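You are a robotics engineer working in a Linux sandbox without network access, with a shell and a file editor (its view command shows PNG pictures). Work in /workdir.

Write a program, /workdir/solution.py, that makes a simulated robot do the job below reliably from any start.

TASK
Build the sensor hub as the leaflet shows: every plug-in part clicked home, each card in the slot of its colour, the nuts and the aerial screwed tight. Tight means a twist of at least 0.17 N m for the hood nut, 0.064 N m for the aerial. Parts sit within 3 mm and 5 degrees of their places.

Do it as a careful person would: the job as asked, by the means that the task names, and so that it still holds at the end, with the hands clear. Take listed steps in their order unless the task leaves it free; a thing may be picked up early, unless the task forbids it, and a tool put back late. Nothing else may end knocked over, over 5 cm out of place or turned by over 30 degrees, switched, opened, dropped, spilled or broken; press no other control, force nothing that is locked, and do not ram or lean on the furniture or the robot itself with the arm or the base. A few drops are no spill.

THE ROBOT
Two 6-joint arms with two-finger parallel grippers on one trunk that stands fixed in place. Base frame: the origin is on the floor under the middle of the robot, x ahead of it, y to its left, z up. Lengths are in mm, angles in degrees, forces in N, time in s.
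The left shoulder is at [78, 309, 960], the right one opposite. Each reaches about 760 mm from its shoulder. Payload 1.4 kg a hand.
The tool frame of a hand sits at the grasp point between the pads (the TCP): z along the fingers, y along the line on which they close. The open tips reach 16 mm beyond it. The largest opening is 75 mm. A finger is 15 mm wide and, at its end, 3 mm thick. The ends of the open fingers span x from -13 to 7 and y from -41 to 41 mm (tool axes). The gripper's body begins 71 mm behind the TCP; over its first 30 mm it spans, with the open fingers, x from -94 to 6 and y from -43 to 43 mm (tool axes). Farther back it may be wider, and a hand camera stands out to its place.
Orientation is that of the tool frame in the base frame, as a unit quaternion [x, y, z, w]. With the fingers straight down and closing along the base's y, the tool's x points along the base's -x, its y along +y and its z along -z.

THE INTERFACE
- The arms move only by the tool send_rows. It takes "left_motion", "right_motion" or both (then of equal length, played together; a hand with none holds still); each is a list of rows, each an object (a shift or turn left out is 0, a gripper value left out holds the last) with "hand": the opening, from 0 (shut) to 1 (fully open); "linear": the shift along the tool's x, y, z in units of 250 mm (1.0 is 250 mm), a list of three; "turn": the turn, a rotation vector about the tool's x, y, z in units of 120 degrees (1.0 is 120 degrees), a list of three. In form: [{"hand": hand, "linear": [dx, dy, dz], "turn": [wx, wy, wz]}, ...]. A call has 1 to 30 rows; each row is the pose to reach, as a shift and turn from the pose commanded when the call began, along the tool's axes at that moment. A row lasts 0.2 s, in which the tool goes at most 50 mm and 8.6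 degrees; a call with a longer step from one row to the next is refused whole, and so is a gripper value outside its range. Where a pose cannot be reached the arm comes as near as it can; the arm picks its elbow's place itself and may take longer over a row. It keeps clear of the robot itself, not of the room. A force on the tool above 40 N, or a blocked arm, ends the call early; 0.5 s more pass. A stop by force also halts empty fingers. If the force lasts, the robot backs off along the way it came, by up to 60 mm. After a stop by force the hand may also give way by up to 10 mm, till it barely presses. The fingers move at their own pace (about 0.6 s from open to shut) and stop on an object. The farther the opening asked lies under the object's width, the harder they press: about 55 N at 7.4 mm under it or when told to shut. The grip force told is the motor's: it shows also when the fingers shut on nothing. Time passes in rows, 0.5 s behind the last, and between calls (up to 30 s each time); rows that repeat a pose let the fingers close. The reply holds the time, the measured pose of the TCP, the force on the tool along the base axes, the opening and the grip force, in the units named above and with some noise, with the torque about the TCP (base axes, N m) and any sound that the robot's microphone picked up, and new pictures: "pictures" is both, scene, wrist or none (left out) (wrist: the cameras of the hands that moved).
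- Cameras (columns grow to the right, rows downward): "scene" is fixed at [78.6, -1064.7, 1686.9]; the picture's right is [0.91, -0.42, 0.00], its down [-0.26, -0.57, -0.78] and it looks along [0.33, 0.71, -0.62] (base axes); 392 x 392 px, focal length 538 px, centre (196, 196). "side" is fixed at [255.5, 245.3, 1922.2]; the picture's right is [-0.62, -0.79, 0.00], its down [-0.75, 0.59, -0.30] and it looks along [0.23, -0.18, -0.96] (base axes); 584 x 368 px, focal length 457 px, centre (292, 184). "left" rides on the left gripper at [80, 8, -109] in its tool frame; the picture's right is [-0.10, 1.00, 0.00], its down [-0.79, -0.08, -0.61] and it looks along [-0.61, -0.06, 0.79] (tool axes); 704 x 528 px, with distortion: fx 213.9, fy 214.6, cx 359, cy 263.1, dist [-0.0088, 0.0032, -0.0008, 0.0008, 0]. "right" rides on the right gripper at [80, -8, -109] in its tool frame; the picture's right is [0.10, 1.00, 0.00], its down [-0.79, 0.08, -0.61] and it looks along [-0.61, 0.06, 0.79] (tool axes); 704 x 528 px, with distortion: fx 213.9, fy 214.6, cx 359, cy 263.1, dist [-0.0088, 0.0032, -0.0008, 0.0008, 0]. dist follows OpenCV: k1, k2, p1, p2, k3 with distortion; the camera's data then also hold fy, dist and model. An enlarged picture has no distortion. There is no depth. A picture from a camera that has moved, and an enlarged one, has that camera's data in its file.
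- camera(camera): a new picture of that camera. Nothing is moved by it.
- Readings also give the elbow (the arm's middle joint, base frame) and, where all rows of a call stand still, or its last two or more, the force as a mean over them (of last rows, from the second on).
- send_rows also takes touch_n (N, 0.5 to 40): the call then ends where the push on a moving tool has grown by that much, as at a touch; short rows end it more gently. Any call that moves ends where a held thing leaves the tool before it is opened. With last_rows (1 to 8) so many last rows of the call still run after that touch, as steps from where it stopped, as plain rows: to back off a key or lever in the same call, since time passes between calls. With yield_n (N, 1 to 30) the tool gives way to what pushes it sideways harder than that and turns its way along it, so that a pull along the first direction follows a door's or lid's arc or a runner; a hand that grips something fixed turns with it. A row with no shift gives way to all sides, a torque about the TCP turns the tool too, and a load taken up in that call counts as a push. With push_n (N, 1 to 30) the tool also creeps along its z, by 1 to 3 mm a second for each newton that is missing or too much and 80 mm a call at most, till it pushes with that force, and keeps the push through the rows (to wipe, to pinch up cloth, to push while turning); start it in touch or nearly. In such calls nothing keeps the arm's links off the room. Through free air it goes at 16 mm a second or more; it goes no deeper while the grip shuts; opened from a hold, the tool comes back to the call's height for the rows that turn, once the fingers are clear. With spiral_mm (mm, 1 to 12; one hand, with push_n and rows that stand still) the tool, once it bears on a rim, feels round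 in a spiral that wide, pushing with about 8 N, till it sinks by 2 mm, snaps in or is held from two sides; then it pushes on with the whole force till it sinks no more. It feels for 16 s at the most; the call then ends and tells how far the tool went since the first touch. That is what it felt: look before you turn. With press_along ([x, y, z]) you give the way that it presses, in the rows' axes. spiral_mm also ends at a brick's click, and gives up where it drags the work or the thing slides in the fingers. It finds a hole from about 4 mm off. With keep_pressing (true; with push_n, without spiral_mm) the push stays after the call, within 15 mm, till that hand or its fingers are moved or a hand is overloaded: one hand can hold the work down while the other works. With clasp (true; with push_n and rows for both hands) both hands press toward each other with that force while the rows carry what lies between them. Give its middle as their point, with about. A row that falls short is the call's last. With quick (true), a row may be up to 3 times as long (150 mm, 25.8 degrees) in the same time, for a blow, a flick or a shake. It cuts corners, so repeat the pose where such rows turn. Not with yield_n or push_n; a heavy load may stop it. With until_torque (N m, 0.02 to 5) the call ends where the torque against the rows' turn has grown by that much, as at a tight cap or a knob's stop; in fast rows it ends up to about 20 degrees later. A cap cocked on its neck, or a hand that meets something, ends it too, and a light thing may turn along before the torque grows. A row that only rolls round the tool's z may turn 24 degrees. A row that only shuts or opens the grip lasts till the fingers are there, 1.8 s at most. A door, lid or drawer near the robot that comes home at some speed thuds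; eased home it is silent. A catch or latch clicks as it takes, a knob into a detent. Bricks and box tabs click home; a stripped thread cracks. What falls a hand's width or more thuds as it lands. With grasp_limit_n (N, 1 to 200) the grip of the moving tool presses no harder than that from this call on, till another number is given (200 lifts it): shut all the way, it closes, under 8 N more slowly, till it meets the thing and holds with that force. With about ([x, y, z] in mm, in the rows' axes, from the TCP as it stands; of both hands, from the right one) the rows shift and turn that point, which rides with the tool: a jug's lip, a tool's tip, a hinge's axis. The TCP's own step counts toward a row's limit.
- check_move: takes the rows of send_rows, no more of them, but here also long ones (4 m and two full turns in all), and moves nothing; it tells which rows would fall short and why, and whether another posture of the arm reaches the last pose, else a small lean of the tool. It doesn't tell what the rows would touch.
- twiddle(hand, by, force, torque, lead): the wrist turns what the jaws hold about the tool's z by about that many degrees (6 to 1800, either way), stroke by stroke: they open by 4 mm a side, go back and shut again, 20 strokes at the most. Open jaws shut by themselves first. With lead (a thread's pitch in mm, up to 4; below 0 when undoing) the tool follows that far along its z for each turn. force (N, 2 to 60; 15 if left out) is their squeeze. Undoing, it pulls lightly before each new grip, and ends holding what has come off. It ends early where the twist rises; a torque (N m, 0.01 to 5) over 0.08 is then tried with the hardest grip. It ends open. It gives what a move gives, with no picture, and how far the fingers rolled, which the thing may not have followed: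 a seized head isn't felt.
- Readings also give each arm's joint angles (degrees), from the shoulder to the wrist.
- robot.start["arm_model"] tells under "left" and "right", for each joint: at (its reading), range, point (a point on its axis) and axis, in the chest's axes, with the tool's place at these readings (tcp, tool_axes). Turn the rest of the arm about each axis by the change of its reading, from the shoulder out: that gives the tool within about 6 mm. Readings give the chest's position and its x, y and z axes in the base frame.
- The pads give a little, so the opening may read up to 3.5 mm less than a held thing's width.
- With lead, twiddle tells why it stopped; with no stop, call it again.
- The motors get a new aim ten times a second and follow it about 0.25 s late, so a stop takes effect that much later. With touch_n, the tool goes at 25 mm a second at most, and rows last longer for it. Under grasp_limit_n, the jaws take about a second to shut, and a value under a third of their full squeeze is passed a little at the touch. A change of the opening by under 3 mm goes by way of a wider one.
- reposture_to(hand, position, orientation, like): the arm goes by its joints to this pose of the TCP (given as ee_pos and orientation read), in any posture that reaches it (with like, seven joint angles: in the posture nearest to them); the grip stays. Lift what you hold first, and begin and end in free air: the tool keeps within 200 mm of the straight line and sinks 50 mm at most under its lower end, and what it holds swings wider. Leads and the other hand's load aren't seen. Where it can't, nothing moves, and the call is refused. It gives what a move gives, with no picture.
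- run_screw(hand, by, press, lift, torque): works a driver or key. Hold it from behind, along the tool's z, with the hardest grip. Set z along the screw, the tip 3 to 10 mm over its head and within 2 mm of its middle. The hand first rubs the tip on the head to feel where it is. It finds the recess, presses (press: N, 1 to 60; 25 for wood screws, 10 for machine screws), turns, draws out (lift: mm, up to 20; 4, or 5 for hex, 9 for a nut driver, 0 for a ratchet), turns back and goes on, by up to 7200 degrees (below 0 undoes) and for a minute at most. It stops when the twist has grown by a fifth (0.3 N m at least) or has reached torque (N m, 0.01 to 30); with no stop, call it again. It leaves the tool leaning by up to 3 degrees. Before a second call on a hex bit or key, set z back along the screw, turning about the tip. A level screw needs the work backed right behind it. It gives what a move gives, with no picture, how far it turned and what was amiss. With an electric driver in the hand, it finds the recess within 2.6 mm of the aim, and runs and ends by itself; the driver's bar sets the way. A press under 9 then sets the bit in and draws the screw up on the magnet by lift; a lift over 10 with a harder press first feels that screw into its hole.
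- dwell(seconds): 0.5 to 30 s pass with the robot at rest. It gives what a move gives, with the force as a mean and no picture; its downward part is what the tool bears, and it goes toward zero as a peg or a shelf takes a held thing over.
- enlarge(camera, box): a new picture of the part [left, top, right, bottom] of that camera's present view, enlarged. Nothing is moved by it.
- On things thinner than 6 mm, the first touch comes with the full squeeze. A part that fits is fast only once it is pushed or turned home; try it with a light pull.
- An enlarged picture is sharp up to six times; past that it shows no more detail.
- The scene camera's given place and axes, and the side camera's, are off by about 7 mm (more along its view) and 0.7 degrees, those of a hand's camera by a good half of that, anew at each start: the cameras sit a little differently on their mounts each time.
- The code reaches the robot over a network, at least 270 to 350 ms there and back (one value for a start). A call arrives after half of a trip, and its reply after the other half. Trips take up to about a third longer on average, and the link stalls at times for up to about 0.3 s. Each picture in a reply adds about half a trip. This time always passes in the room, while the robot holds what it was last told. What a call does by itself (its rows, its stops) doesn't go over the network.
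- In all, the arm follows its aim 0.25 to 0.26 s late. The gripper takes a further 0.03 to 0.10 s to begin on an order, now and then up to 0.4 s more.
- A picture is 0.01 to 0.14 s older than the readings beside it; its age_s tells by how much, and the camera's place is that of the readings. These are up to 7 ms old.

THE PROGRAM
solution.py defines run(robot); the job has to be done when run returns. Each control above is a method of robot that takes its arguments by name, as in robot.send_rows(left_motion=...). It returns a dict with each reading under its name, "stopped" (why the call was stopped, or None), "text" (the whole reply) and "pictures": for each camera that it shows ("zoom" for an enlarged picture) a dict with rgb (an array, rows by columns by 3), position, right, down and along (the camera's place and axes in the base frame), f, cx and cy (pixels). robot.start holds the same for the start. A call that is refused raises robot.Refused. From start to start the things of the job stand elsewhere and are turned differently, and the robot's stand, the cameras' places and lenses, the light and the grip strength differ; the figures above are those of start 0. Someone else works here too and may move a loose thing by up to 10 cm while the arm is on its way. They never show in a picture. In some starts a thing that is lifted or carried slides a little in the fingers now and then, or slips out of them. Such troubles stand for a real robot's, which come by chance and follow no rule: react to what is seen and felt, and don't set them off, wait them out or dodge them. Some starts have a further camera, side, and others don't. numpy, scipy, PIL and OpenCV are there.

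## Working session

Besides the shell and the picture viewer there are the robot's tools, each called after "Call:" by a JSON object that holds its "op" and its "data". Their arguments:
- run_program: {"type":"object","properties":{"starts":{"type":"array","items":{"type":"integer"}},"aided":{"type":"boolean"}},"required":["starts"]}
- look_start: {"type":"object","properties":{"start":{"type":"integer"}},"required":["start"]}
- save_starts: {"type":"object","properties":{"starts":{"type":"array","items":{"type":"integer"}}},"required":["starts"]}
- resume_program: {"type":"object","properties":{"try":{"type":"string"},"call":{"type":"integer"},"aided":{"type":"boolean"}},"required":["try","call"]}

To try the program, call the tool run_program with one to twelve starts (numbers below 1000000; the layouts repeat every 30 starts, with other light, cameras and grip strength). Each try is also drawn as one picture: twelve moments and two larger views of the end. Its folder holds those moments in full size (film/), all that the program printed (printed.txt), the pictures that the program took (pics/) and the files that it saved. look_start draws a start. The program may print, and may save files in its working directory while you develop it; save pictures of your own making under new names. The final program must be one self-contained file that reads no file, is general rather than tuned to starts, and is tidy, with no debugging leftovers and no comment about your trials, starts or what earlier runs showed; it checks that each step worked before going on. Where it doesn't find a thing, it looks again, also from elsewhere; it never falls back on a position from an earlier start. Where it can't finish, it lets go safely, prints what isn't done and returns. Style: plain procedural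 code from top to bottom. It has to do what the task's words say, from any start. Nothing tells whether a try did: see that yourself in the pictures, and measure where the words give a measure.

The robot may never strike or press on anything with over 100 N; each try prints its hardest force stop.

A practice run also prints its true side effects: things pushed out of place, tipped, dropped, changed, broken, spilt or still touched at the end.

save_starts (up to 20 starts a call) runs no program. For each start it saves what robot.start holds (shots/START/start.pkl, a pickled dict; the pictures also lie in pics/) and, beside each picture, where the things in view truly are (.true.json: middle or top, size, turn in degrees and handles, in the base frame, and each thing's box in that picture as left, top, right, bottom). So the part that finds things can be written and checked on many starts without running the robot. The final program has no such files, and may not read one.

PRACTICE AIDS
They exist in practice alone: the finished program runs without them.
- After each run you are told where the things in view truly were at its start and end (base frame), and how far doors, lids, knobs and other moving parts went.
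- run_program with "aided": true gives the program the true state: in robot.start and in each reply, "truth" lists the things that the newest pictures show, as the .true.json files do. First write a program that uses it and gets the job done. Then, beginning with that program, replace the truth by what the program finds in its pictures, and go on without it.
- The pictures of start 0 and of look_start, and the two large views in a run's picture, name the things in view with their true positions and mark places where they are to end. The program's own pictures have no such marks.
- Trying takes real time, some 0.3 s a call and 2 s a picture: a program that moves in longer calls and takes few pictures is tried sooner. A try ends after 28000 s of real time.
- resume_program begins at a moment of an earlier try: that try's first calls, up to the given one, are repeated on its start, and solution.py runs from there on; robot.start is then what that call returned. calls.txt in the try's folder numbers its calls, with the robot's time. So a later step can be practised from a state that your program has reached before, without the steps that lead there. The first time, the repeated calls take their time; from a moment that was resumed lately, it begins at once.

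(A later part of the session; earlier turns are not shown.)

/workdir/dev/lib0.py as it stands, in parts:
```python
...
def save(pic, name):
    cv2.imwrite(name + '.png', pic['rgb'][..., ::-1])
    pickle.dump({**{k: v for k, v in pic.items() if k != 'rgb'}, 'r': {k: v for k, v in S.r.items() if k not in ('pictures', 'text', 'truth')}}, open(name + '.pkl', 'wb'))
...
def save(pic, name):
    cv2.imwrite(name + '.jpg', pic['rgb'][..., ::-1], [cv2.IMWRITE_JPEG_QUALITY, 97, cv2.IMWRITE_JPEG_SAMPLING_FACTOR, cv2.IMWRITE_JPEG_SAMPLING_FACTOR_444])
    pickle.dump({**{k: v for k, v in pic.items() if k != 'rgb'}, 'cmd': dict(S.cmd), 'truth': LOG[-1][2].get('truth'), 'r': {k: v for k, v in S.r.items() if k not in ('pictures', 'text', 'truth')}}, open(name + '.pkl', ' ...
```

```bash
cd /workdir; ls runs/029_start314 | head -5; ls runs/029_start314 | grep -v jpg; python3 -c "
from PIL import Image
import glob
ims=[Image.open(f'runs/029_start314/p{n:04d}.jpg') for n in (314,316,319,321,351,352) if glob.glob(f'runs/029_start314/p{n:04d}.jpg')]
print([i.size for i in ims])
W=Image.new('RGB',(1500,800))
for k,i in enumerate(ims):
    i.thumbnail((500,400)); W.paste(i,(k%3*500,k//3*400))
W.save('v/a.png')"; cat src/d_vision.py
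```

```text
calls.pkl
calls.txt
ck_end.pkl
ck_j00.pkl
ck_j01.pkl
calls.pkl
calls.txt
ck_end.pkl
ck_j00.pkl
ck_j01.pkl
ck_j02.pkl
ck_j03.pkl
ck_j04.pkl
ck_j05.pkl
ck_j06.pkl
ck_j07.pkl
ck_j08.pkl
ck_j09.pkl
ck_j10.pkl
ck_j11.pkl
ck_j12.pkl
ck_j13.pkl
ck_j14.pkl
ck_j15.pkl
ck_j16.pkl
ck_j17.pkl
ck_j18.pkl
ck_j19.pkl
ck_placed.pkl
ck_survey.pkl
film
film.png
jobs_end.pkl
jobs_j00.pkl
jobs_j01.pkl
jobs_j02.pkl
jobs_j03.pkl
jobs_j04.pkl
jobs_j05.pkl
jobs_j06.pkl
jobs_j07.pkl
jobs_j08.pkl
jobs_j09.pkl
jobs_j10.pkl
jobs_j11.pkl
jobs_j12.pkl
jobs_j13.pkl
jobs_j14.pkl
jobs_j15.pkl
jobs_j16.pkl
jobs_j17.pkl
jobs_j18.pkl
jobs_j19.pkl
jobs_placed.pkl
jobs_survey.pkl
log.txt
p0005.pkl
p0006.pkl
p0007.pkl
p0008.pkl
p0009.pkl
p0010.pkl
p0011.pkl
p0012.pkl
p0013.pkl
p0015.pkl
p0016.pkl
p0017.pkl
p0018.pkl
p0019.pkl
p0020.pkl
p0021.pkl
p0023.pkl
p0024.pkl
p0025.pkl
p0026.pkl
p0027.pkl
p0029.pkl
p0030.pkl
p0031.pkl
p0033.pkl
p0034.pkl
p0036.pkl
p0037.pkl
p0040.pkl
p0042.pkl
p0043.pkl
p0045.pkl
p0046.pkl
p0048.pkl
p0050.pkl
p0052.pkl
p0055.pkl
p0057.pkl
p0059.pkl
p0061.pkl
p0063.pkl
p0065.pkl
p0071.pkl
p0076.pkl
p0078.pkl
p0080.pkl
p0088.pkl
p0093.pkl
p0095.pkl
p0097.pkl
p0105.pkl
p0110.pkl
p0113.pkl
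p0114.pkl
p0116.pkl
p0117.pkl
p0119.pkl
p0121.pkl
p0123.pkl
p0129.pkl
p0134.pkl
p0136.pkl
p0138.pkl
p0145.pkl
p0150.pkl
p0152.pkl
p0154.pkl
p0160.pkl
p0165.pkl
p0167.pkl
p0169.pkl
p0175.pkl
p0180.pkl
p0183.pkl
p0185.pkl
p0191.pkl
p0196.pkl
p0198.pkl
p0200.pkl
p0206.pkl
p0211.pkl
p0214.pkl
p0216.pkl
p0226.pkl
p0229.pkl
p0230.pkl
p0232.pkl
p0233.pkl
p0247.pkl
p0248.pkl
p0251.pkl
p0253.pkl
p0259.pkl
p0264.pkl
p0266.pkl
p0268.pkl
p0273.pkl
p0278.pkl
p0279.pkl
p0280.pkl
p0281.pkl
p0283.pkl
p0285.pkl
p0287.pkl
p0294.pkl
p0295.pkl
p0297.pkl
p0298.pkl
p0300.pkl
p0301.pkl
p0308.pkl
p0309.pkl
p0314.pkl
p0315.pkl
p0316.pkl
p0318.pkl
p0319.pkl
p0321.pkl
p0322.pkl
p0323.pkl
p0325.pkl
p0326.pkl
p0328.pkl
p0329.pkl
p0330.pkl
p0332.pkl
p0333.pkl
p0335.pkl
p0336.pkl
p0337.pkl
p0339.pkl
p0340.pkl
p0342.pkl
p0343.pkl
p0344.pkl
p0346.pkl
p0347.pkl
p0349.pkl
p0351.pkl
p0352.pkl
p0354.pkl
p0355.pkl
p0357.pkl
p0358.pkl
p0359.pkl
p0361.pkl
p0362.pkl
p0364.pkl
p0365.pkl
p0366.pkl
p0368.pkl
p0369.pkl
p0371.pkl
p0372.pkl
p0373.pkl
p0375.pkl
p0376.pkl
p0378.pkl
p0379.pkl
p0380.pkl
p0382.pkl
p0383.pkl
p0385.pkl
p0387.pkl
p0392.pkl
p0394.pkl
p0396.pkl
p0398.pkl
p0407.pkl
p0408.pkl
p0410.pkl
p0411.pkl
p0418.pkl
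p0419.pkl
p0425.pkl
p0427.pkl
p0433.pkl
p0435.pkl
p0437.pkl
p0439.pkl
p0447.pkl
p0448.pkl
p0450.pkl
p0451.pkl
p0458.pkl
p0459.pkl
p0465.pkl
p0467.pkl
p0473.pkl
p0475.pkl
p0481.pkl
p0486.pkl
p0488.pkl
p0495.pkl
p0497.pkl
p0501.pkl
p0506.pkl
p0509.pkl
p0515.pkl
p0520.pkl
p0522.pkl
p0524.pkl
p0530.pkl
p0532.pkl
p0537.pkl
p0542.pkl
p0544.pkl
p0550.pkl
p0552.pkl
p0560.pkl
p0562.pkl
p0568.pkl
p0571.pkl
p0580.pkl
p0583.pkl
p0585.pkl
p0587.pkl
p0594.pkl
p0595.pkl
p0598.pkl
p0599.pkl
p0602.pkl
p0603.pkl
p0610.pkl
p0611.pkl
p0613.pkl
p0614.pkl
p0621.pkl
p0622.pkl
p0627.pkl
p0629.pkl
p0639.pkl
p0643.pkl
p0645.pkl
p0652.pkl
p0653.pkl
p0655.pkl
p0656.pkl
p0662.pkl
p0663.pkl
p0729.pkl
p0731.pkl
p0737.pkl
p0738.pkl
p0740.pkl
p0741.pkl
p0751.pkl
p0752.pkl
p0821.pkl
p0823.pkl
p0829.pkl
p0831.pkl
p0837.pkl
p0841.pkl
p0842.pkl
p0851.pkl
p0853.pkl
p0860.pkl
p0863.pkl
p0871.pkl
p0873.pkl
p0879.pkl
p0881.pkl
p0888.pkl
p0889.pkl
p0890.pkl
p0892.pkl
p0893.pkl
p0895.pkl
p0897.pkl
p0903.pkl
p0905.pkl
p0906.pkl
p0908.pkl
p0910.pkl
p0916.pkl
p0921.pkl
p0923.pkl
p0925.pkl
p0931.pkl
p0933.pkl
p0934.pkl
p0936.pkl
p0937.pkl
p0947.pkl
p0949.pkl
p0956.pkl
p0958.pkl
p0968.pkl
p0970.pkl
p0978.pkl
p0980.pkl
p0981.pkl
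p0983.pkl
p0984.pkl
p0992.pkl
p0994.pkl
p1000.pkl
p1002.pkl
p1011.pkl
p1013.pkl
p1020.pkl
p1021.pkl
p1023.pkl
p1024.pkl
p1032.pkl
p1033.pkl
p1035.pkl
p1036.pkl
p1043.pkl
p1044.pkl
pics
printed.txt
solution.py
[(704, 525), (704, 525), (704, 525), (704, 525), (704, 525), (704, 525)]


# ---------------------------------------------------------------- fitting a shape to a picture

def features(rgb):
    """Brightness and two colour ratios, all logarithmic, so that shade and colour cast only shift them."""
    r, g, b = np.moveaxis(np.log(np.asarray(rgb, np.float32) + 10), -1, 0)
    return np.stack([0.15 * (r + g + b), r - g, b - g], -1)


TINTS = features(list(COLOURS.values()))


def project(picture, points):
    return points[..., :2] / np.maximum(points[..., 2:], 1) * picture['f'] + (picture['cx'], picture['cy'])


def rays(picture, pixels):
    flat = (pixels - vec(picture['cx'], picture['cy'])) / picture['f']
    return np.concatenate([flat, np.ones(flat.shape[:-1] + (1,))], -1)


def sample(image, pixels):
    where = (pixels - 0.5).astype(np.float32)
    return cv2.remap(image, where[..., 0], where[..., 1], cv2.INTER_LINEAR, borderMode=cv2.BORDER_REPLICATE)


def in_frame(picture, pixels, border=3):
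    height, width = picture['rgb'].shape[:2]
    return ((pixels > border) & (pixels < (width - border, height - border))).all(-1)


def cast(picture, scene, pixels):
    """Depth and material at the pixels, for a list of shapes with their poses in the camera's frame."""
    ray = rays(picture, pixels)
    depth, material = np.full(len(ray), np.inf), np.zeros(len(ray), int)
    for shape, pose in scene:
        eye = inv(pose)[:3, 3]
        local = ray @ pose[:3, :3]
        for body in shape:
            corners = project(picture, apply(pose, body['points']))
            near = np.flatnonzero(((pixels >= corners.min(0)) & (pixels <= corners.max(0))).all(1))
            if len(near):
                rate = local[near] @ body['planes'][:, :3].T + 1e-12
                t = -(body['planes'][:, :3] @ eye + body['planes'][:, 3]) / rate
                enter = np.where(rate < 0, t, 0).max(1)
                hit = (enter < np.where(rate > 0, t, np.inf).min(1)) & (enter < depth[near])
                depth[near[hit]], material[near[hit]] = enter[hit], body['material']
    return depth, material


def outline(picture, shape, pose, others, spacing):
    """Points on the shape's visible borders between two materials, with the contrast to expect there."""
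    eye = inv(pose)[:3, 3]
    found = []
    for index, body in enumerate(shape):
        a, b, one, other = body['edges'].T
        points, normals = body['points'], body['planes'][:, :3]
        facing = normals @ eye + body['planes'][:, 3] > 0
        corners = project(picture, apply(pose, points))
        counts = np.clip(np.linalg.norm(corners[a] - corners[b], axis=1) / spacing, 1, 150).astype(int)
        counts *= facing[one] != facing[other]
        edge = np.repeat(np.arange(len(a)), counts)
        along = (np.arange(len(edge)) - np.repeat(counts.cumsum() - counts, counts) + 0.5) / counts[edge]
        run = points[b[edge]] - points[a[edge]]
        point = points[a[edge]] + along[:, None] * run
        outward = normals[one[edge]] + normals[other[edge]]
        across = unit(np.cross(point - eye, run))
        across *= np.sign((across * outward).sum(1, keepdims=True))
        found.append((point, point + body['radius'] * (across - outward), across,
                      np.stack([0 * edge + index, a[edge], b[edge], along], 1)))
    sharp, point, across, ident = map(np.concatenate, zip(*found))
    seen = apply(pose, sharp)
    pixel = project(picture, seen)
    normal = unit(project(picture, apply(pose, sharp + 0.1 * across)) - pixel)
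    keep = in_frame(picture, pixel) & (seen[:, 2] > 20)
    point, seen, pixel, normal, ident, sharp = point[keep], seen[keep], pixel[keep], normal[keep], ident[keep], sharp[keep]
    depth, material = cast(picture, [(shape, pose), *others], np.concatenate([pixel - normal, pixel + normal]))
    depth, material = depth.reshape(2, -1), material.reshape(2, -1)
    own = np.array([body['material'] for body in shape])[ident[:, 0].astype(int)]
    keep = (depth.min(0) > seen[:, 2] - 1.5 - 4 * seen[:, 2] / picture['f']) & (material[0] == own)
    keep &= (material[0] != material[1]) & (material[1] != MATERIALS.index('finger'))
    outline.ident = (ident[keep], (point - sharp)[keep])
    return point[keep], normal[keep], (TINTS[material[1]] - TINTS[material[0]])[keep]


def smoothed(picture, blur):
    if ('smooth', blur) not in picture:
        picture['smooth', blur] = cv2.GaussianBlur(features(picture['rgb']), (0, 0), blur)
    return picture['smooth', blur]


def responses(picture, pixel, normal, contrast, reach, blur):
    """How well the picture shows the expected contrast at steps along each point's normal."""
    step = max(0.5, blur / 2)
    offsets = np.arange(-np.ceil(reach / step), np.ceil(reach / step) + 1) * step
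    line = pixel[:, None] + offsets[:, None] * normal[:, None]
    gap, image = (0.7 + blur) * normal[:, None], smoothed(picture, blur)
    sideways = gap[..., ::-1] * (1.5, -1.5)
    change = sum(sample(image, line + gap + k * sideways) - sample(image, line - gap + k * sideways)
                 for k in (-1, 0, 1)) / 3
    size = np.linalg.norm(contrast, axis=1)[:, None]
    along = (change * contrast[:, None]).sum(2) / size
    agreement = np.clip(along / (np.linalg.norm(change, axis=2) + 1e-6), 0, 1)
    return offsets, along * agreement ** 2 / size


def best_shift(picture, pixel, normal, contrast, reach):
    """The shift of the whole outline in the picture at which most of it meets an edge."""
    stride = max(1.5, reach / 25)
    offsets, response = responses(picture, pixel, normal, contrast, reach, 1.5)
    response = maximum_filter1d(np.clip(response, 0, 0.35), 2 * round(stride) + 1)
    shifts = np.stack(np.meshgrid(*[np.arange(-reach, reach + 1, stride)] * 2), -1).reshape(-1, 2)
    shifts = shifts[np.linalg.norm(shifts, axis=1) <= reach]
    column = np.rint((normal @ shifts.T - offsets[0]) / (offsets[1] - offsets[0])).astype(int)
    votes = np.take_along_axis(response, np.clip(column, 0, len(offsets) - 1), 1).mean(0)
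    return shifts[np.argmax(votes * (1 - 0.15 * (shifts ** 2).sum(1) / reach ** 2))]


def fit(picture, shape, guess, spread, others=(), search=12, start=None):
    """Fits a shape's pose (camera frame) to a picture, from a guess with that covariance and up to search px off.

    Gives the pose, the share of the outline that was found, the measured twist from the guess and its covariance."""
    pose, share, information, prior = guess if start is None else start, 0.0, np.zeros((6, 6)), np.linalg.inv(spread)
    for width in [width for width, beyond in ((0, 12), (24, 60), (12, 9)) if search > beyond] + [6, 3, 2]:
        for spacing in (4 if 0 < width < 6 else 7, 2):
            point, normal, contrast = outline(picture, shape, pose, others, spacing)
            if len(point) > 24:
                break
        if len(point) < 12:
            share = 0.0
            break
        pixel = project(picture, apply(pose, point))
        if width == 0:
            offsets = (normal @ best_shift(picture, pixel, normal, contrast, search))[:, None]
            strength, width = np.ones_like(offsets), 6
        else:
            steps, response = responses(picture, pixel, normal, contrast, width + 1.5, np.clip(width / 8, 0.7, 1.5))
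            left, middle, right = response[:, :-2], response[:, 1:-1], response[:, 2:]
            peak = (middle > left) & (middle >= right) & (middle > 0.07) & (middle > 0.25 * response.max(1)[:, None])
            offsets = steps[1:-1] + (steps[1] - steps[0]) * np.clip(
                (right - left) / (2 * (2 * middle - left - right) + 1e-9), -1, 1)
            strength = peak * np.minimum(middle, 0.4) / 0.4
        rate = np.stack([((project(picture, apply(pose @ from_twist(0.01 * e), point)) - pixel) * normal).sum(1)
                         for e in np.eye(6)], 1) * 100
        change, before = np.zeros(6), twist(inv(guess) @ pose)
        for sigma in width * vec(1, 0.7, 0.5, 0.4, 0.3, 0.3):
            weight = strength * (np.exp(-0.5 * ((offsets - (rate @ change)[:, None]) / sigma) ** 2) if offsets.shape[1] > 1 else 1)
            total = weight.sum(1)
            wanted = (weight * offsets).sum(1) / (total + 1e-9)
            trust = total / (total + 0.1) / max(1, len(point) / 40) / max(0.5, width / 4) ** 2
            information = (rate.T * trust) @ rate
            change = np.linalg.solve(information + prior, (rate.T * trust) @ wanted - prior @ before)
        pose = pose @ from_twist(change)
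        share = float(((strength > 0) & (np.abs(offsets - (rate @ change)[:, None]) < 1.5)).any(1).mean())
        fit.last = (point, normal, pixel + wanted[:, None] * normal, total / (total + 0.1), outline.ident)
    noise, moved = np.linalg.inv(information + 1e-4 * np.eye(6)), twist(inv(guess) @ pose)
    return pose, share, moved + noise @ prior @ moved, noise + (shape_error(pose, point) if share else 0)


def shape_error(pose, points):
    """The covariance that small faults of a shape add to a fit: they tell most on a small thing's distance and tilt."""
    middle, small = points.mean(0), (33 / max(25, norm(np.ptp(points, axis=0)))) ** 2
    turns = np.hstack([np.cross(middle, np.radians(np.eye(3))), np.eye(3)]) * (0.1 + 3 * small)
    seen = apply(pose, points)
    area = cv2.contourArea(cv2.convexHull((seen[:, :2] / seen[:, 2:] * seen[:, 2].mean()).astype(np.float32)))
    away = np.pad(middle - inv(pose)[:3, 3], (0, 3)) * (0.005 + 14 / max(area, 330))
    return turns.T @ turns + np.outer(away, away) + np.diag(vec(0.15, 0.15, 0.15, 0, 0, 0) ** 2)


def support(picture, shape, pose, others):
    """How much speaks for a pose: the outline that the picture shows, less a price for all of it."""
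    point, normal, contrast = outline(picture, shape, pose, others, 3)
    if len(point) < 12:
        return 0.0
    response = responses(picture, project(picture, apply(pose, point)), normal, contrast, 1.5, 1.0)[1]
    return float((np.clip(response.max(1) / 0.3, 0, 1) - 0.45).sum())
```

View /workdir/v/a.png

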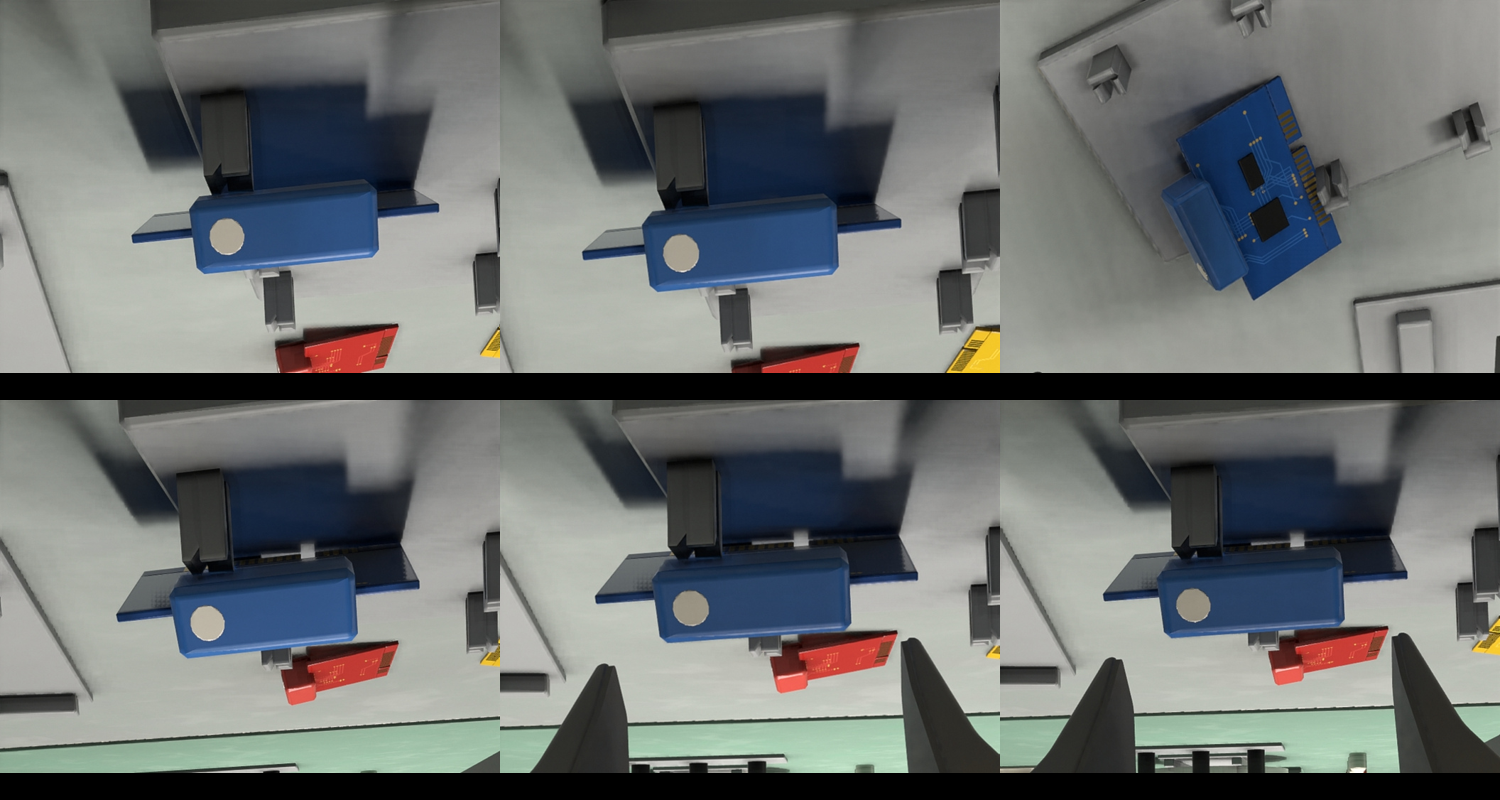

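```bash
cd /workdir; cat src/j_grasps.py
```

```text
# ---------------------------------------------------------------- choosing grasps

# The block that the fingers pinch: its middle, length and width, its foot and top, and how low the fingertips go on it.
HOLDS = {'relay': (0, 0, 15, 28, 0, 27, 13), 'fuse': (0, 0, 26, 10, 0, 18, 11), 'flex': (0, 0, 24, 12, 0, 12, 7.2),
         'terminal': (0, 0, 22, 14, 0, 18, 11), 'board': (-3, 8, 22, 39, 0, 24.4, 6), 'hood': (0, 0, 56, 18, LID, LID + 16, LID + 3),
         'nut': (0, 0, 24, 24, 0, 14, 3.5), 'aerial': (0, 0, 15, 15, 0, 28, 7), **{colour: (0, 0, 12, 32, 34, 44, 35) for colour in CARDS}}
LEAD_END = (-5.5, 0, 9.7, 3.8, 30.7, 37.4, 31)
TILTS = (-35, -24, -12, 0, 10, 20, 28, 36, 43, 48, 52, 55, 57, 59, 62, 66)
SCREWED = ('nut', 'aerial')
# From how high a part has to come straight down to its place.
HEADROOM = {kind: 80 if kind == 'hood' else 70 if kind == 'board' else 45 if kind in CARDS else 20 for kind in HOLDS}
CHANCE = np.random.default_rng(0)
STAGING = 3.0
MARGIN = 7.0
OPEN_GRIPPER = edge_points(gripper(75))
# The leaflet's steps: the kind of part, the thing it goes on, and its place on that thing.
JOBS = [{'kind': kind, 'base': base, 'pose': shift(*place), 'done': False, 'failed': []} for kind, base, place in [
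    ('board', 'chassis', (0, 0, PLATE + 10.6)),
    *[(kind, 'board', (x, y, 0)) for kind in CARDS + ('relay', 'fuse') for x, y in PLACES[kind]],
    ('hood', 'chassis', (0, 24, PLATE + 1.8)),
    *[('nut', 'hood', (x, 0, LID)) for x, _ in POSTS],
    *[(kind, 'board', (x, y, 0)) for kind in ('flex', 'terminal') for x, y in PLACES[kind]],
    ('aerial', 'hood', (75, 0, LID + 3))]]


def goal_of(job):
    return pose_of(the(job['base'])) @ job['pose']


def on_chassis(job):
    """The drawn place of a job's part on the chassis."""
    return job['pose'] if job['base'] == 'chassis' else on_chassis(next(base for base in JOBS if base['kind'] == job['base'])) @ job['pose']


def pinch(x, y, low, heading, tilt):
    """The tool's pose with the fingertips over a point and their lowest corner at a height."""
    corner = 6.5 * np.clip(tilt / 40, -1, 1)
    rise = (6.5 - abs(corner)) * abs(np.sin(np.radians(tilt)))
    return shift(x, y, low + rise) @ pointing(heading, tilt) @ shift(0.5 - corner, 0, -16)


def grasp(use, pose, width, tilt, cost=0.0, family=None):
    """A way to hold a thing: what it serves for, the tool's pose in the thing's frame, the width pinched, and a cost."""
    return {'use': use, 'pose': pose, 'width': width, 'cost': cost + (tilt / 36) ** 2 + 0.5 * (tilt < 0), 'family': family}


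def fitting_grasps(kind):
    """The grasps with which a part can be put in its place."""
    x, y, length, width, _, _, low = HOLDS[kind]
    tilts = (0, 4, 8, 12) if kind in SCREWED else TILTS[1:] if kind in BIG else TILTS[1:-4]
    return [grasp('fit', pinch(x, y, low, heading, tilt), length if heading % 180 else width, tilt,
                  tilt / 4 * (kind in SCREWED), (heading % SYMMETRY.get(kind, 360), tilt))
            for heading in range(0, 360, 20 if kind in SCREWED else 90) for tilt in tilts]


def edge_grasps(kind):
    """The grasps across a lying card's side edges, which leave its grip block free for the other hand."""
    return [grasp('give', inv(rest) @ pinch(*apply(rest, vec(0, 0, 23))[:2], TABLE + 0.5, heading, tilt), 56, tilt)
            for rest in resting_poses(kind)[1:3] for heading in (0, 180) for tilt in TILTS[1:-7]]


def block_of(hold, pose):
    x, y, length, width, foot, top, _ = hold
    return apply(pose, np.array(list(itertools.product(span(x, length), span(y, width), (foot, top)))))


def carrying_grasps(kind, pose, step):
    """The grasps from above on a thing in any pose. A rough one is askew, and turns the thing as it closes.

    To reach far, the hand leans till its camera all but touches the bench, and nips a near edge or the end of a lead."""
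    grasps, ground = [], apply(pose, MIDDLES[kind] * (1, 1, 0))[2] if lean_of(pose) < 20 and kind == 'board' else TABLE
    level = pose[:3, np.argmin(np.abs(pose[2, :3]) + (0.1, 0, 0.2))]
    for hold in [HOLDS[kind]] + [LEAD_END] * (kind == 'flex' and lean_of(pose) < 20):
        x, y, _, width, foot, top, low = hold
        block, middle = block_of(hold, pose), apply(pose, vec(x, y, 0.4 * foot + 0.6 * top))
        low = max(TABLE + 1.5, block[:, 2].max() - (4.5 if kind in CARDS else max(top - low, 9)))
        for angle, tilt in itertools.product(range(0, 360, step), TILTS[-3:] if hold is LEAD_END else TILTS):
            heading = np.degrees(np.arctan2(level[1], level[0])) + angle
            ahead = turn(0, 0, heading)[:3, 0]
            height = max(low, min(ground + 3 + 2.9 * (tilt - 55), block[:, 2].max() - (7 if kind in BIG else 4.5)))
            near = np.sort((block - middle) @ ahead)[3] + 4
            for back in (0, near) if tilt > 55 and near < -2 and kind not in BIG + SCREWED else (0,):
                tool, extra = pinch(*(middle + back * ahead)[:2], height, heading, tilt), 4 * (back < 0) + 4 * (hold is LEAD_END)
                if kind in SCREWED and lean_of(pose) < 45:
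                    grasps.append(grasp('rough', inv(pose) @ tool, width, tilt, 0, tilt))
                elif (across := np.ptp(block @ tool[:3, 1])) < 62:
                    grasps.append(grasp('rough' if angle % 90 or extra else 'carry', inv(pose) @ tool, across, tilt, 0.5 + 4 * (angle % 90 > 0) + extra, tilt))
    return grasps


def crowding(opening, pose, cloud, roomy=4.0):
    gap = clearance(gripper(min(opening, 75)), pose, cloud, roomy)
    return 2.5 * (1 - gap / roomy) ** 2 if gap > 0 else np.inf


def setbacks(failures, grasps):
    """For each hand and grasp, a cost for the times that one like it has failed."""
    costs, poses = np.zeros((2, len(grasps))), np.array([each['pose'] for each in grasps])
    for hand, failed in failures:
        costs[HANDS.index(hand)] += 2 * (np.linalg.norm(twist(inv(failed) @ poses)[:, 3:], axis=1) < 15)
    return costs


def hub_pose():
    """Where the chassis is, or is being taken."""
    return WORLD.get('goal', pose_of(the('chassis')))


def hub_points(job):
    """Points on the hub as it will be when a job's turn has come."""
    before = next(i for i, other in enumerate(JOBS) if other is job)
    return apply(hub_pose(), np.concatenate([SKINS['chassis']] + [
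        apply(on_chassis(other), SKINS[other['kind']]) for i, other in enumerate(JOBS) if i < before or other['done']]))


def turning_range(hand, place, hold, most=4.5):
    """The longest run of headings, clockwise, through which a hand can turn a part at a place."""
    angles = np.arange(360, -360, -5)
    tools = place @ np.array([upright(0, 0, 2, angle) for angle in angles]) @ hold
    return max((run[1:] for run in np.split(angles, np.flatnonzero(approach_cost(hand, tools) > most))), key=len)


def fitting_costs(job, grasps):
    """For each hand and grasp, the cost of finishing a job with it."""
    place, cloud, costs = hub_pose() @ on_chassis(job), hub_points(job), np.full((2, len(grasps)), np.inf)
    if 'goal' not in WORLD:
        cloud = np.concatenate([cloud, obstacles(*[thing for thing in THINGS if thing['home'] or thing['kind'] in ('chassis', job['kind'])])])
    tools = place @ np.array([each['pose'] for each in grasps])
    reaches = np.array([approach_cost(hand, tools, HEADROOM[job['kind']]) for hand in HANDS])
    for family in {each['family'] for each in grasps if each['use'] == 'fit'}:
        alike = [i for i, each in enumerate(grasps) if each['family'] == family]
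        if job['kind'] in SCREWED:
            sweeps = vec(*[5 * len(turning_range(hand, place, grasps[alike[0]]['pose'], 2)) for hand in HANDS])
            cost = np.where(sweeps > 40, (240 / (sweeps + 1)) ** 2 - 1, np.inf)
        else:
            cost = np.min([reaches[:, i] + crowding(grasps[i]['width'] + 4, tools[i], cloud, 2.5) for i in alike], 0)
        costs[:, alike] = cost[:, None] + grasps[alike[0]]['cost']
    costs += setbacks(job['failed'], grasps)
    for i, each in enumerate(grasps):
        if each['use'] == 'give':
            for h in (0, 1):
                takers = [j for j in np.argsort(costs[1 - h]) if grasps[j]['use'] == 'fit' and costs[1 - h, j] < np.inf][:4]
                costs[h, i] = min([costs[1 - h, j] + meeting_cost(each['pose'], grasps[j]) for j in takers], default=np.inf)
    return costs


def meeting_cost(giver, taker):
    """How near two grippers come when both are on a card."""
    lifted = shift(0, 0, 2 * TABLE)
    return crowding(taker['width'] + 16, lifted @ taker['pose'], apply(lifted @ giver, OPEN_GRIPPER), 14)


def hemmed_in(thing):
    """Whether the fingertips may not get down beside a card: it rests on something, or they did not before."""
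    return place_of(thing)[2] > TABLE + 7 or abs(lean_of(pose_of(thing)) - 81) > 11 or len(thing['failed']) > 0


def picking_costs(thing, grasps, cloud):
    """For each hand and grasp, the cost of taking a thing from where it is. Notes how far the fingers should open."""
    tools = pose_of(thing) @ np.array([each['pose'] for each in grasps])
    costs = np.array([approach_cost(hand, tools) for hand in HANDS])
    for i, (each, tool) in enumerate(zip(grasps, tools)):
        if costs[:, i].min() < np.inf:
            cost, each['opening'] = np.inf, 75
            for spare in (16, 11, 7):
                if cost > (16 - spare) / 7 and abs(tool[2, 1]) < 0.6:
                    cost, each['opening'] = min((cost, each['opening']), (
                        crowding(each['width'] + spare, tool, cloud, 3) + (16 - spare) / 7, each['width'] + spare))
            costs[:, i] += cost + each['cost'] + 8 * (each['use'] == 'give' and hemmed_in(thing))
    return costs + setbacks(thing['failed'], grasps)


def movable_for(thing):
    """The small things that could be cleared away to make room for a large one that is still to be picked up."""
    return [other for other in known() if thing['kind'] in BIG and not thing['hand'] and not other['home'] and other['kind'] not in BIG + ('aerial',)]


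def spots_for(thing, rests):
    """Poses in which a thing could be put down with room round it, which rest each is, and their costs."""
    kind, movable = thing['kind'], movable_for(thing)
    taken = footprints([corners_of(other) for other in known(thing, *movable) if not other['hand']] + WORLD['kept'])
    room, parts = distance_from(taken | ~WORLD['bench']), np.array([place_of(other) for other in movable]).reshape(-1, 3)
    radii = vec(*[norm(np.ptp(corners_of(other), axis=0)[:2]) / 2 for other in movable])
    low, high = CORNERS[kind].min(0), CORNERS[kind].max(0)
    lattice = np.array(list(itertools.product(*[np.linspace(a, b, int((b - a) / 25) + 2) for a, b in zip(low, high)])))
    places = GRID[25:125:4, 55:345:4].reshape(-1, 3) * (1, 1, 0)
    places = places[room[cells_of(places)] > 15]
    spots, numbers, costs = [], [], []
    for (number, rest), yaw in itertools.product(enumerate(rests), range(0, 360, 15)):
        turned = turn(0, 0, yaw) @ rest
        gap = room[cells_of(places[:, None] + apply(turned, lattice))].min(1)
        here, gap = places[gap > 8], gap[gap > 8]
        local = apply(inv(turned), parts - here[:, None])
        covered = (np.maximum(low - local, local - high)[..., :2].max(2) < radii + 8).sum(1)
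        spots.append(turned + np.pad(here[..., None], ((0, 0), (0, 1), (3, 0))))
        numbers.append(np.full(len(here), number))
        costs.append((np.maximum(0, (25 if kind in BIG else 40) - gap) / 20) ** 2 + covered + number * (kind in BIG)
                     + np.linalg.norm((here - place_of(thing))[:, :2], axis=1) / 600)
    spots, numbers, costs = map(np.concatenate, (spots, numbers, costs))
    chosen = np.argsort(costs + 7 * CHANCE.random(len(costs)))[:2000]
    return spots[chosen], numbers[chosen], costs[chosen]


def plan(thing, job, must_move=False):
    """The cheapest way to get a thing to where a job needs it, putting it down up to twice for a new grasp.

    Gives the cost and the first step: a hand, a grasp, and the pose in which to put the thing down, or None."""
    kind, pose = thing['kind'], pose_of(thing)
    grasps = fitting_grasps(kind) + (edge_grasps(kind) if kind in CARDS else [])
    last, now = fitting_costs(job, grasps), picking_costs(thing, grasps, obstacles())
    h, i = np.unravel_index(np.argmin(now + last), now.shape)
    direct = np.inf if must_move else now[h, i] + last[h, i], HANDS[h], grasps[i], None
    if direct[0] < STAGING + 2 * last.min() + 0.5:
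        return direct
    fallen = kind not in CARDS and lean_of(pose) > 45
    rests = resting_poses(kind)[:5 if fallen else 1] if kind not in CARDS else resting_poses(kind)[slice(7, 11) if lean_of(pose) > 140 else slice(1, 3)]
    rests += [grounded(kind, pose)] * (kind == 'board')
    others = carrying_grasps(kind, pose, 15)
    costs, tilts = picking_costs(thing, others, obstacles()), vec(*[each['family'] for each in others])
    ranked = [np.where(tilts == tilt, row, np.inf) for row in costs for tilt in TILTS]
    best = sorted({i for row in ranked for i in np.argsort(row)[:6 if fallen else 3] if row[i] < np.inf})
    later = [each for rest in rests[kind not in SCREWED:] if fallen or kind in SCREWED
             for each in carrying_grasps(kind, rest, 90) if each['cost'] > 1]
    grasps += [others[i] for i in best] + later
    now = np.hstack([now, costs[:, best], np.full((2, len(later)), np.inf)])
    last = np.hstack([last, np.full((2, len(grasps) - last.shape[1]), np.inf)])
    cloud = obstacles(thing, *movable_for(thing))
    if must_move:
        last, cloud = np.minimum(last, 25), np.concatenate([cloud, hub_points(job)])
    return min(direct, plan_by_table(thing, rests, grasps, now, last, cloud), key=first)


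def plan_by_table(thing, rests, grasps, now, last, cloud):
    """The cheapest plan with stops on the bench, given the costs of each grasp now and at the last, and what is in the way."""
    spots, numbers, price = spots_for(thing, rests)
    if not len(spots):
        return np.inf, None, None, None
    tools, own = np.array([each['pose'] for each in grasps]), vec(*[each['cost'] for each in grasps])
    there, checked = np.full((len(spots), 2, len(grasps)), np.inf, np.float32), set()
    for (number, rest), (i, each) in itertools.product(enumerate(rests), enumerate(grasps)):
        if abs((rest @ tools[i])[2, 1]) < 0.2 and (cost := crowding(each['width'] + 10, rest @ tools[i], cloud[:0], 3)) < np.inf:
            for h, hand in enumerate(HANDS):
                there[numbers == number, h, i] = cost + approach_cost(hand, spots[numbers == number] @ tools[i])
    for _ in range(250):
        held, stages = last, []
        for _ in range(2):
            onward = (there + own + held).reshape(len(spots), -1)
            via = there + (onward.min(1) + price + STAGING)[:, None, None]
            stages.insert(0, (via, onward, held < last))
            held = np.minimum(last, via.min(0))
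        total = now + via.min(0)
        h, i = taken = np.unravel_index(np.argmin(total), total.shape)
        visits = []
        for via, onward, staged in stages:
            spot = np.argmin(via[:, taken[0], taken[1]])
            visits.append((spot, taken[1]))
            taken = np.unravel_index(np.argmin(onward[spot]), last.shape)
            visits.append((spot, taken[1]))
            if not staged[taken]:
                break
        if np.isinf(total[h, i]) or checked >= set(visits):
            return total[h, i], HANDS[h], grasps[i], spots[visits[0][0]]
        for spot, j in set(visits) - checked:
            cost = crowding(grasps[j]['width'] + 14, spots[spot] @ tools[j] @ shift(0, 0, -3), cloud, 6)
            there[spot, :, j] += cost * (cost > 0.3)
            price[np.linalg.norm((spots - spots[spot])[:, :2, 3], axis=1) < 30] += 0.2 * (cost > 1)
        checked |= set(visits)
    return np.inf, None, None, None
```

```bash
cd /workdir; cat src/e_state.py src/g_look.py
```

```text
# ---------------------------------------------------------------- what is known: one Kalman filter for arms and things

# An arm's errors: of its base, its joints' zeros, its tool, a part that changes as it moves, and its camera's mount.
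ARM_SPREAD = vec(6, 6, 7, 0.6, 0.6, 0.6, 0.2, 0.4, 0.8, 2.5, 1.2, 2.5, 2.3, 2.3, 2.3,
                 0.8, 0.8, 0.8, 0.25, 0.25, 0.25, 3, 3, 3, 0.4, 0.4, 0.4)
SLOTS = {'left': np.arange(27), 'right': np.arange(27, 54)}
WORLD = {}
ARMS = {}
THINGS = []


def begin(robot):
    kinds = [kind for kind, count in COUNTS.items() for _ in range(count)]
    THINGS[:] = [{'kind': kind, 'slots': 54 + 6 * i + np.arange(6), 'found': False, 'hand': None, 'home': None, 'failed': []}
                 for i, kind in enumerate(kinds)]
    spread = np.concatenate([ARM_SPREAD, ARM_SPREAD, np.zeros(6 * len(kinds))])
    WORLD.update(robot=robot, state=0 * spread, spread=np.diag(spread ** 2), heard=[], suspects=[], lost=True, kept=[], leaflet=np.zeros((0, 3)))
    for hand in HANDS:
        WORLD['state'][SLOTS[hand][2]] = -5
        ARMS[hand] = {'held': None, 'q': np.zeros(6), 'stuck': np.zeros(6), 'synced': False}
    take_readings(robot.start)


def take_readings(reply):
    for hand, arm in ARMS.items():
        if hand + '_ee_pos' in reply:
            q = np.delete(reply[hand + '_joint angles'], 2).astype(float)
            place = apply(shoulder(hand), chain(hand, q)[:3, 3])
            rates = np.array([apply(shoulder(hand), chain(hand, q + 0.01 * e)[:3, 3]) - place for e in np.eye(6)]) * 100
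            q += rates @ np.linalg.solve(rates.T @ rates + 30 * np.eye(3), reply[hand + '_ee_pos'] - place)
            kept, drift = np.exp(-max(0, np.abs(q - arm['q']).max() - 0.3) / 25), SLOTS[hand][15:21]
            WORLD['state'][drift] *= kept
            WORLD['spread'][drift] *= kept
            WORLD['spread'][:, drift] *= kept
            WORLD['spread'][drift, drift] += (1 - kept ** 2) * ARM_SPREAD[15:21] ** 2
            arm.update(q=q, width=reply[hand + '_grip_width'], stuck=arm['stuck'] * (np.abs(q - arm['q']) < 0.05))


def call(name, **arguments):
    reply = getattr(WORLD['robot'], name)(**arguments)
    take_readings(reply)
    WORLD['heard'] += re.findall(r'snap|pop|crack', ' '.join(re.findall(r'heard:.*', reply['text'])))
    if reply['stopped'] or 'out of reach' in reply['text']:
        for arm in ARMS.values():
            arm['synced'] = False
    return reply


def arm_ends(hand):
    error = WORLD['state'][SLOTS[hand]]
    return shoulder(hand) @ from_twist(error[:6]), error[6:12], shift(*error[12:15]) @ from_twist(error[15:21])


def tool_pose(hand, q=None):
    """Where the tool truly is at the joint readings q, or now."""
    base, zeros, tool = arm_ends(hand)
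    return base @ chain(hand, (ARMS[hand]['q'] if q is None else q) + zeros) @ tool


def joints_for(hand, pose):
    base, zeros, tool = arm_ends(hand)
    return unchain(hand, inv(base) @ pose @ inv(tool)) - zeros


def lens(hand):
    error = WORLD['state'][SLOTS[hand]]
    return shift(*error[21:24]) @ mount(hand) @ turn(*error[24:])


def camera_pose(hand, q=None):
    return tool_pose(hand, q) @ lens(hand)


def own_pose(thing):
    """A thing's pose on its carrier."""
    return thing['anchor'] @ from_twist(WORLD['state'][thing['slots']])


def carrier_of(thing):
    """The pose of what a thing moves with: the hand that holds it, the thing on which it is home, or else the room."""
    return tool_pose(thing['hand']) if thing['hand'] else pose_of(thing['home']) if thing['home'] else np.eye(4)


def pose_of(thing):
    return carrier_of(thing) @ own_pose(thing)


def place_of(thing):
    return apply(pose_of(thing), MIDDLES[thing['kind']])


def loosen(thing, slack):
    """Adds doubt to a thing's pose; slack holds shifts and turns along the axes of the room."""
    axes = np.kron(np.eye(2), pose_of(thing)[:3, :3])
    WORLD['spread'][np.ix_(thing['slots'], thing['slots'])] += axes.T @ np.diag(np.square(slack)) @ axes


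def doubt_of(thing):
    """How far off a thing may be on its carrier, in the direction in which that is least known."""
    return np.sqrt(np.linalg.eigvalsh(WORLD['spread'][np.ix_(thing['slots'][:3], thing['slots'][:3])]).max())


def set_pose(thing, pose, slack, hand=None, home=None):
    thing.update(found=True, hand=hand, home=home)
    thing['anchor'] = inv(carrier_of(thing)) @ pose
    WORLD['state'][thing['slots']] = 0
    WORLD['spread'][thing['slots']] = WORLD['spread'][:, thing['slots']] = 0
    loosen(thing, slack)


def things_of(*kinds):
    return [thing for thing in THINGS if thing['kind'] in kinds]


def the(kind):
    return things_of(kind)[0]


def known(*skipped):
    return [thing for thing in THINGS if thing['found'] and not any(thing is other for other in skipped)]


def linearised(function, slots):
    """A pose that depends on the state, and the rates of its twist."""
    pose, rates, state = function(), np.zeros((6, len(WORLD['state']))), WORLD['state']
    for slot in slots:
        state[slot] += 0.01
        rates[:, slot] = twist(inv(pose) @ function()) * 100
        state[slot] -= 0.01
    return pose, rates


def correct(rates, residual, noise, gate):
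    """The filter's update. A measurement far outside what was expected is left out."""
    spread = WORLD['spread']
    inverse = np.linalg.inv(rates @ spread @ rates.T + noise)
    surprise = residual @ inverse @ residual
    if surprise < gate:
        gain = spread @ rates.T @ inverse / max(1, surprise / 25)
        WORLD['state'] += gain @ residual
        spread = spread - gain @ rates @ spread
        WORLD['spread'] = (spread + spread.T) / 2
    return surprise < gate


# ---------------------------------------------------------------- looking with the hand cameras

def snap(hand, points, margin=0.0):
    """An enlarged picture from the hand's camera that shows the points, with a margin (mm) round them."""
    local = apply(inv(camera_pose(hand)), np.atleast_2d(points))
    depth = np.maximum(local[:, 2:], 30)
    pixels, room = local[:, :2] / depth * 214 + (359, 263), margin * 214 / depth
    low, high = np.maximum((pixels - room).min(0), 0), np.minimum((pixels + room).max(0), (704, 528))
    half = np.clip(((high - low) / (704, 528)).max(), 1 / 6, 1) * vec(352, 264)
    middle = np.clip((low + high) / 2, half, (704, 528) - half)
    return enlarged(hand, [*(middle - half), *(middle + half)])


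def enlarged(hand, corners):
    picture = dict(call('enlarge', camera=hand, box=[float(value) for value in corners])['pictures']['zoom'])
    given = frame(picture['position'], np.stack([picture['right'], picture['down'], picture['along']], 1))
    picture.update(hand=hand, q=unchain(hand, inv(shoulder(hand)) @ given @ inv(mount(hand))), width=ARMS[hand]['width'])
    return picture


def seen_from(picture, thing):
    if thing['hand'] == picture['hand']:
        return inv(lens(picture['hand'])) @ own_pose(thing)
    return inv(camera_pose(picture['hand'], picture['q'])) @ pose_of(thing)


def scenery(picture, thing=None):
    """The fingers and the other things in view, in the camera's frame."""
    hand = picture['hand']
    scene = [(finger_shape(picture['width']), inv(lens(hand))),
             (gripper(ARMS[OTHER[hand]]['width']), inv(camera_pose(hand, picture['q'])) @ tool_pose(OTHER[hand]))]
    scene += [(SHAPES[other['kind']], seen_from(picture, other)) for other in known(thing)]
    corners = [apply(pose, np.concatenate([body['points'] for body in shape])) for shape, pose in scene]
    size = picture['rgb'].shape[1::-1]
    return [item for item, points in zip(scene, corners) if points[:, 2].max() > 20
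            and (project(picture, points).max(0) > 0).all() and (project(picture, points).min(0) < size).all()]


def measure(picture, shape, function, slots, others, least, gate, start=None):
    """Fits a shape whose pose in the camera's frame is a function of the state, and corrects the state by it."""
    guess, rates = linearised(function, slots)
    expected = rates @ WORLD['spread'] @ rates.T
    doubt = np.sqrt(np.linalg.eigvalsh(expected[:3, :3]).max()) * picture['f'] / max(guess[2, 3], 60)
    search = min(4 * doubt + 6, 200) if start is None else 6
    pose, share, found, noise = fit(picture, shape, guess, 4 * expected + np.diag([0.25] * 6), others, search, start)
    return share >= least and correct(rates, found, noise, gate)


def register(picture, thing, least=0.55, gate=50, start=None):
    slots = [SLOTS[hand] for hand in {picture['hand'], thing['hand']} - {None}] + [thing['slots']]
    slots = np.concatenate(slots + [the('chassis')['slots']] * bool(thing['home']))
    return measure(picture, SHAPES[thing['kind']], lambda: seen_from(picture, thing), slots, scenery(picture, thing), least, gate, start)


def observe(hand, thing, margin=10, least=0.55):
    """Takes a picture of a thing and corrects its pose. Tells whether it was seen where it should be."""
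    return register(snap(hand, apply(pose_of(thing), CORNERS[thing['kind']]), margin), thing, least)


def find_fingers(hand):
    picture = snap(hand, apply(tool_pose(hand), np.array([(0, -ARMS[hand]['width'] / 2, 0), (0, ARMS[hand]['width'] / 2, 0)])), 40)
    return measure(picture, finger_shape(picture['width']), lambda: inv(lens(hand)), SLOTS[hand][21:], (), 0.4, 60)
```

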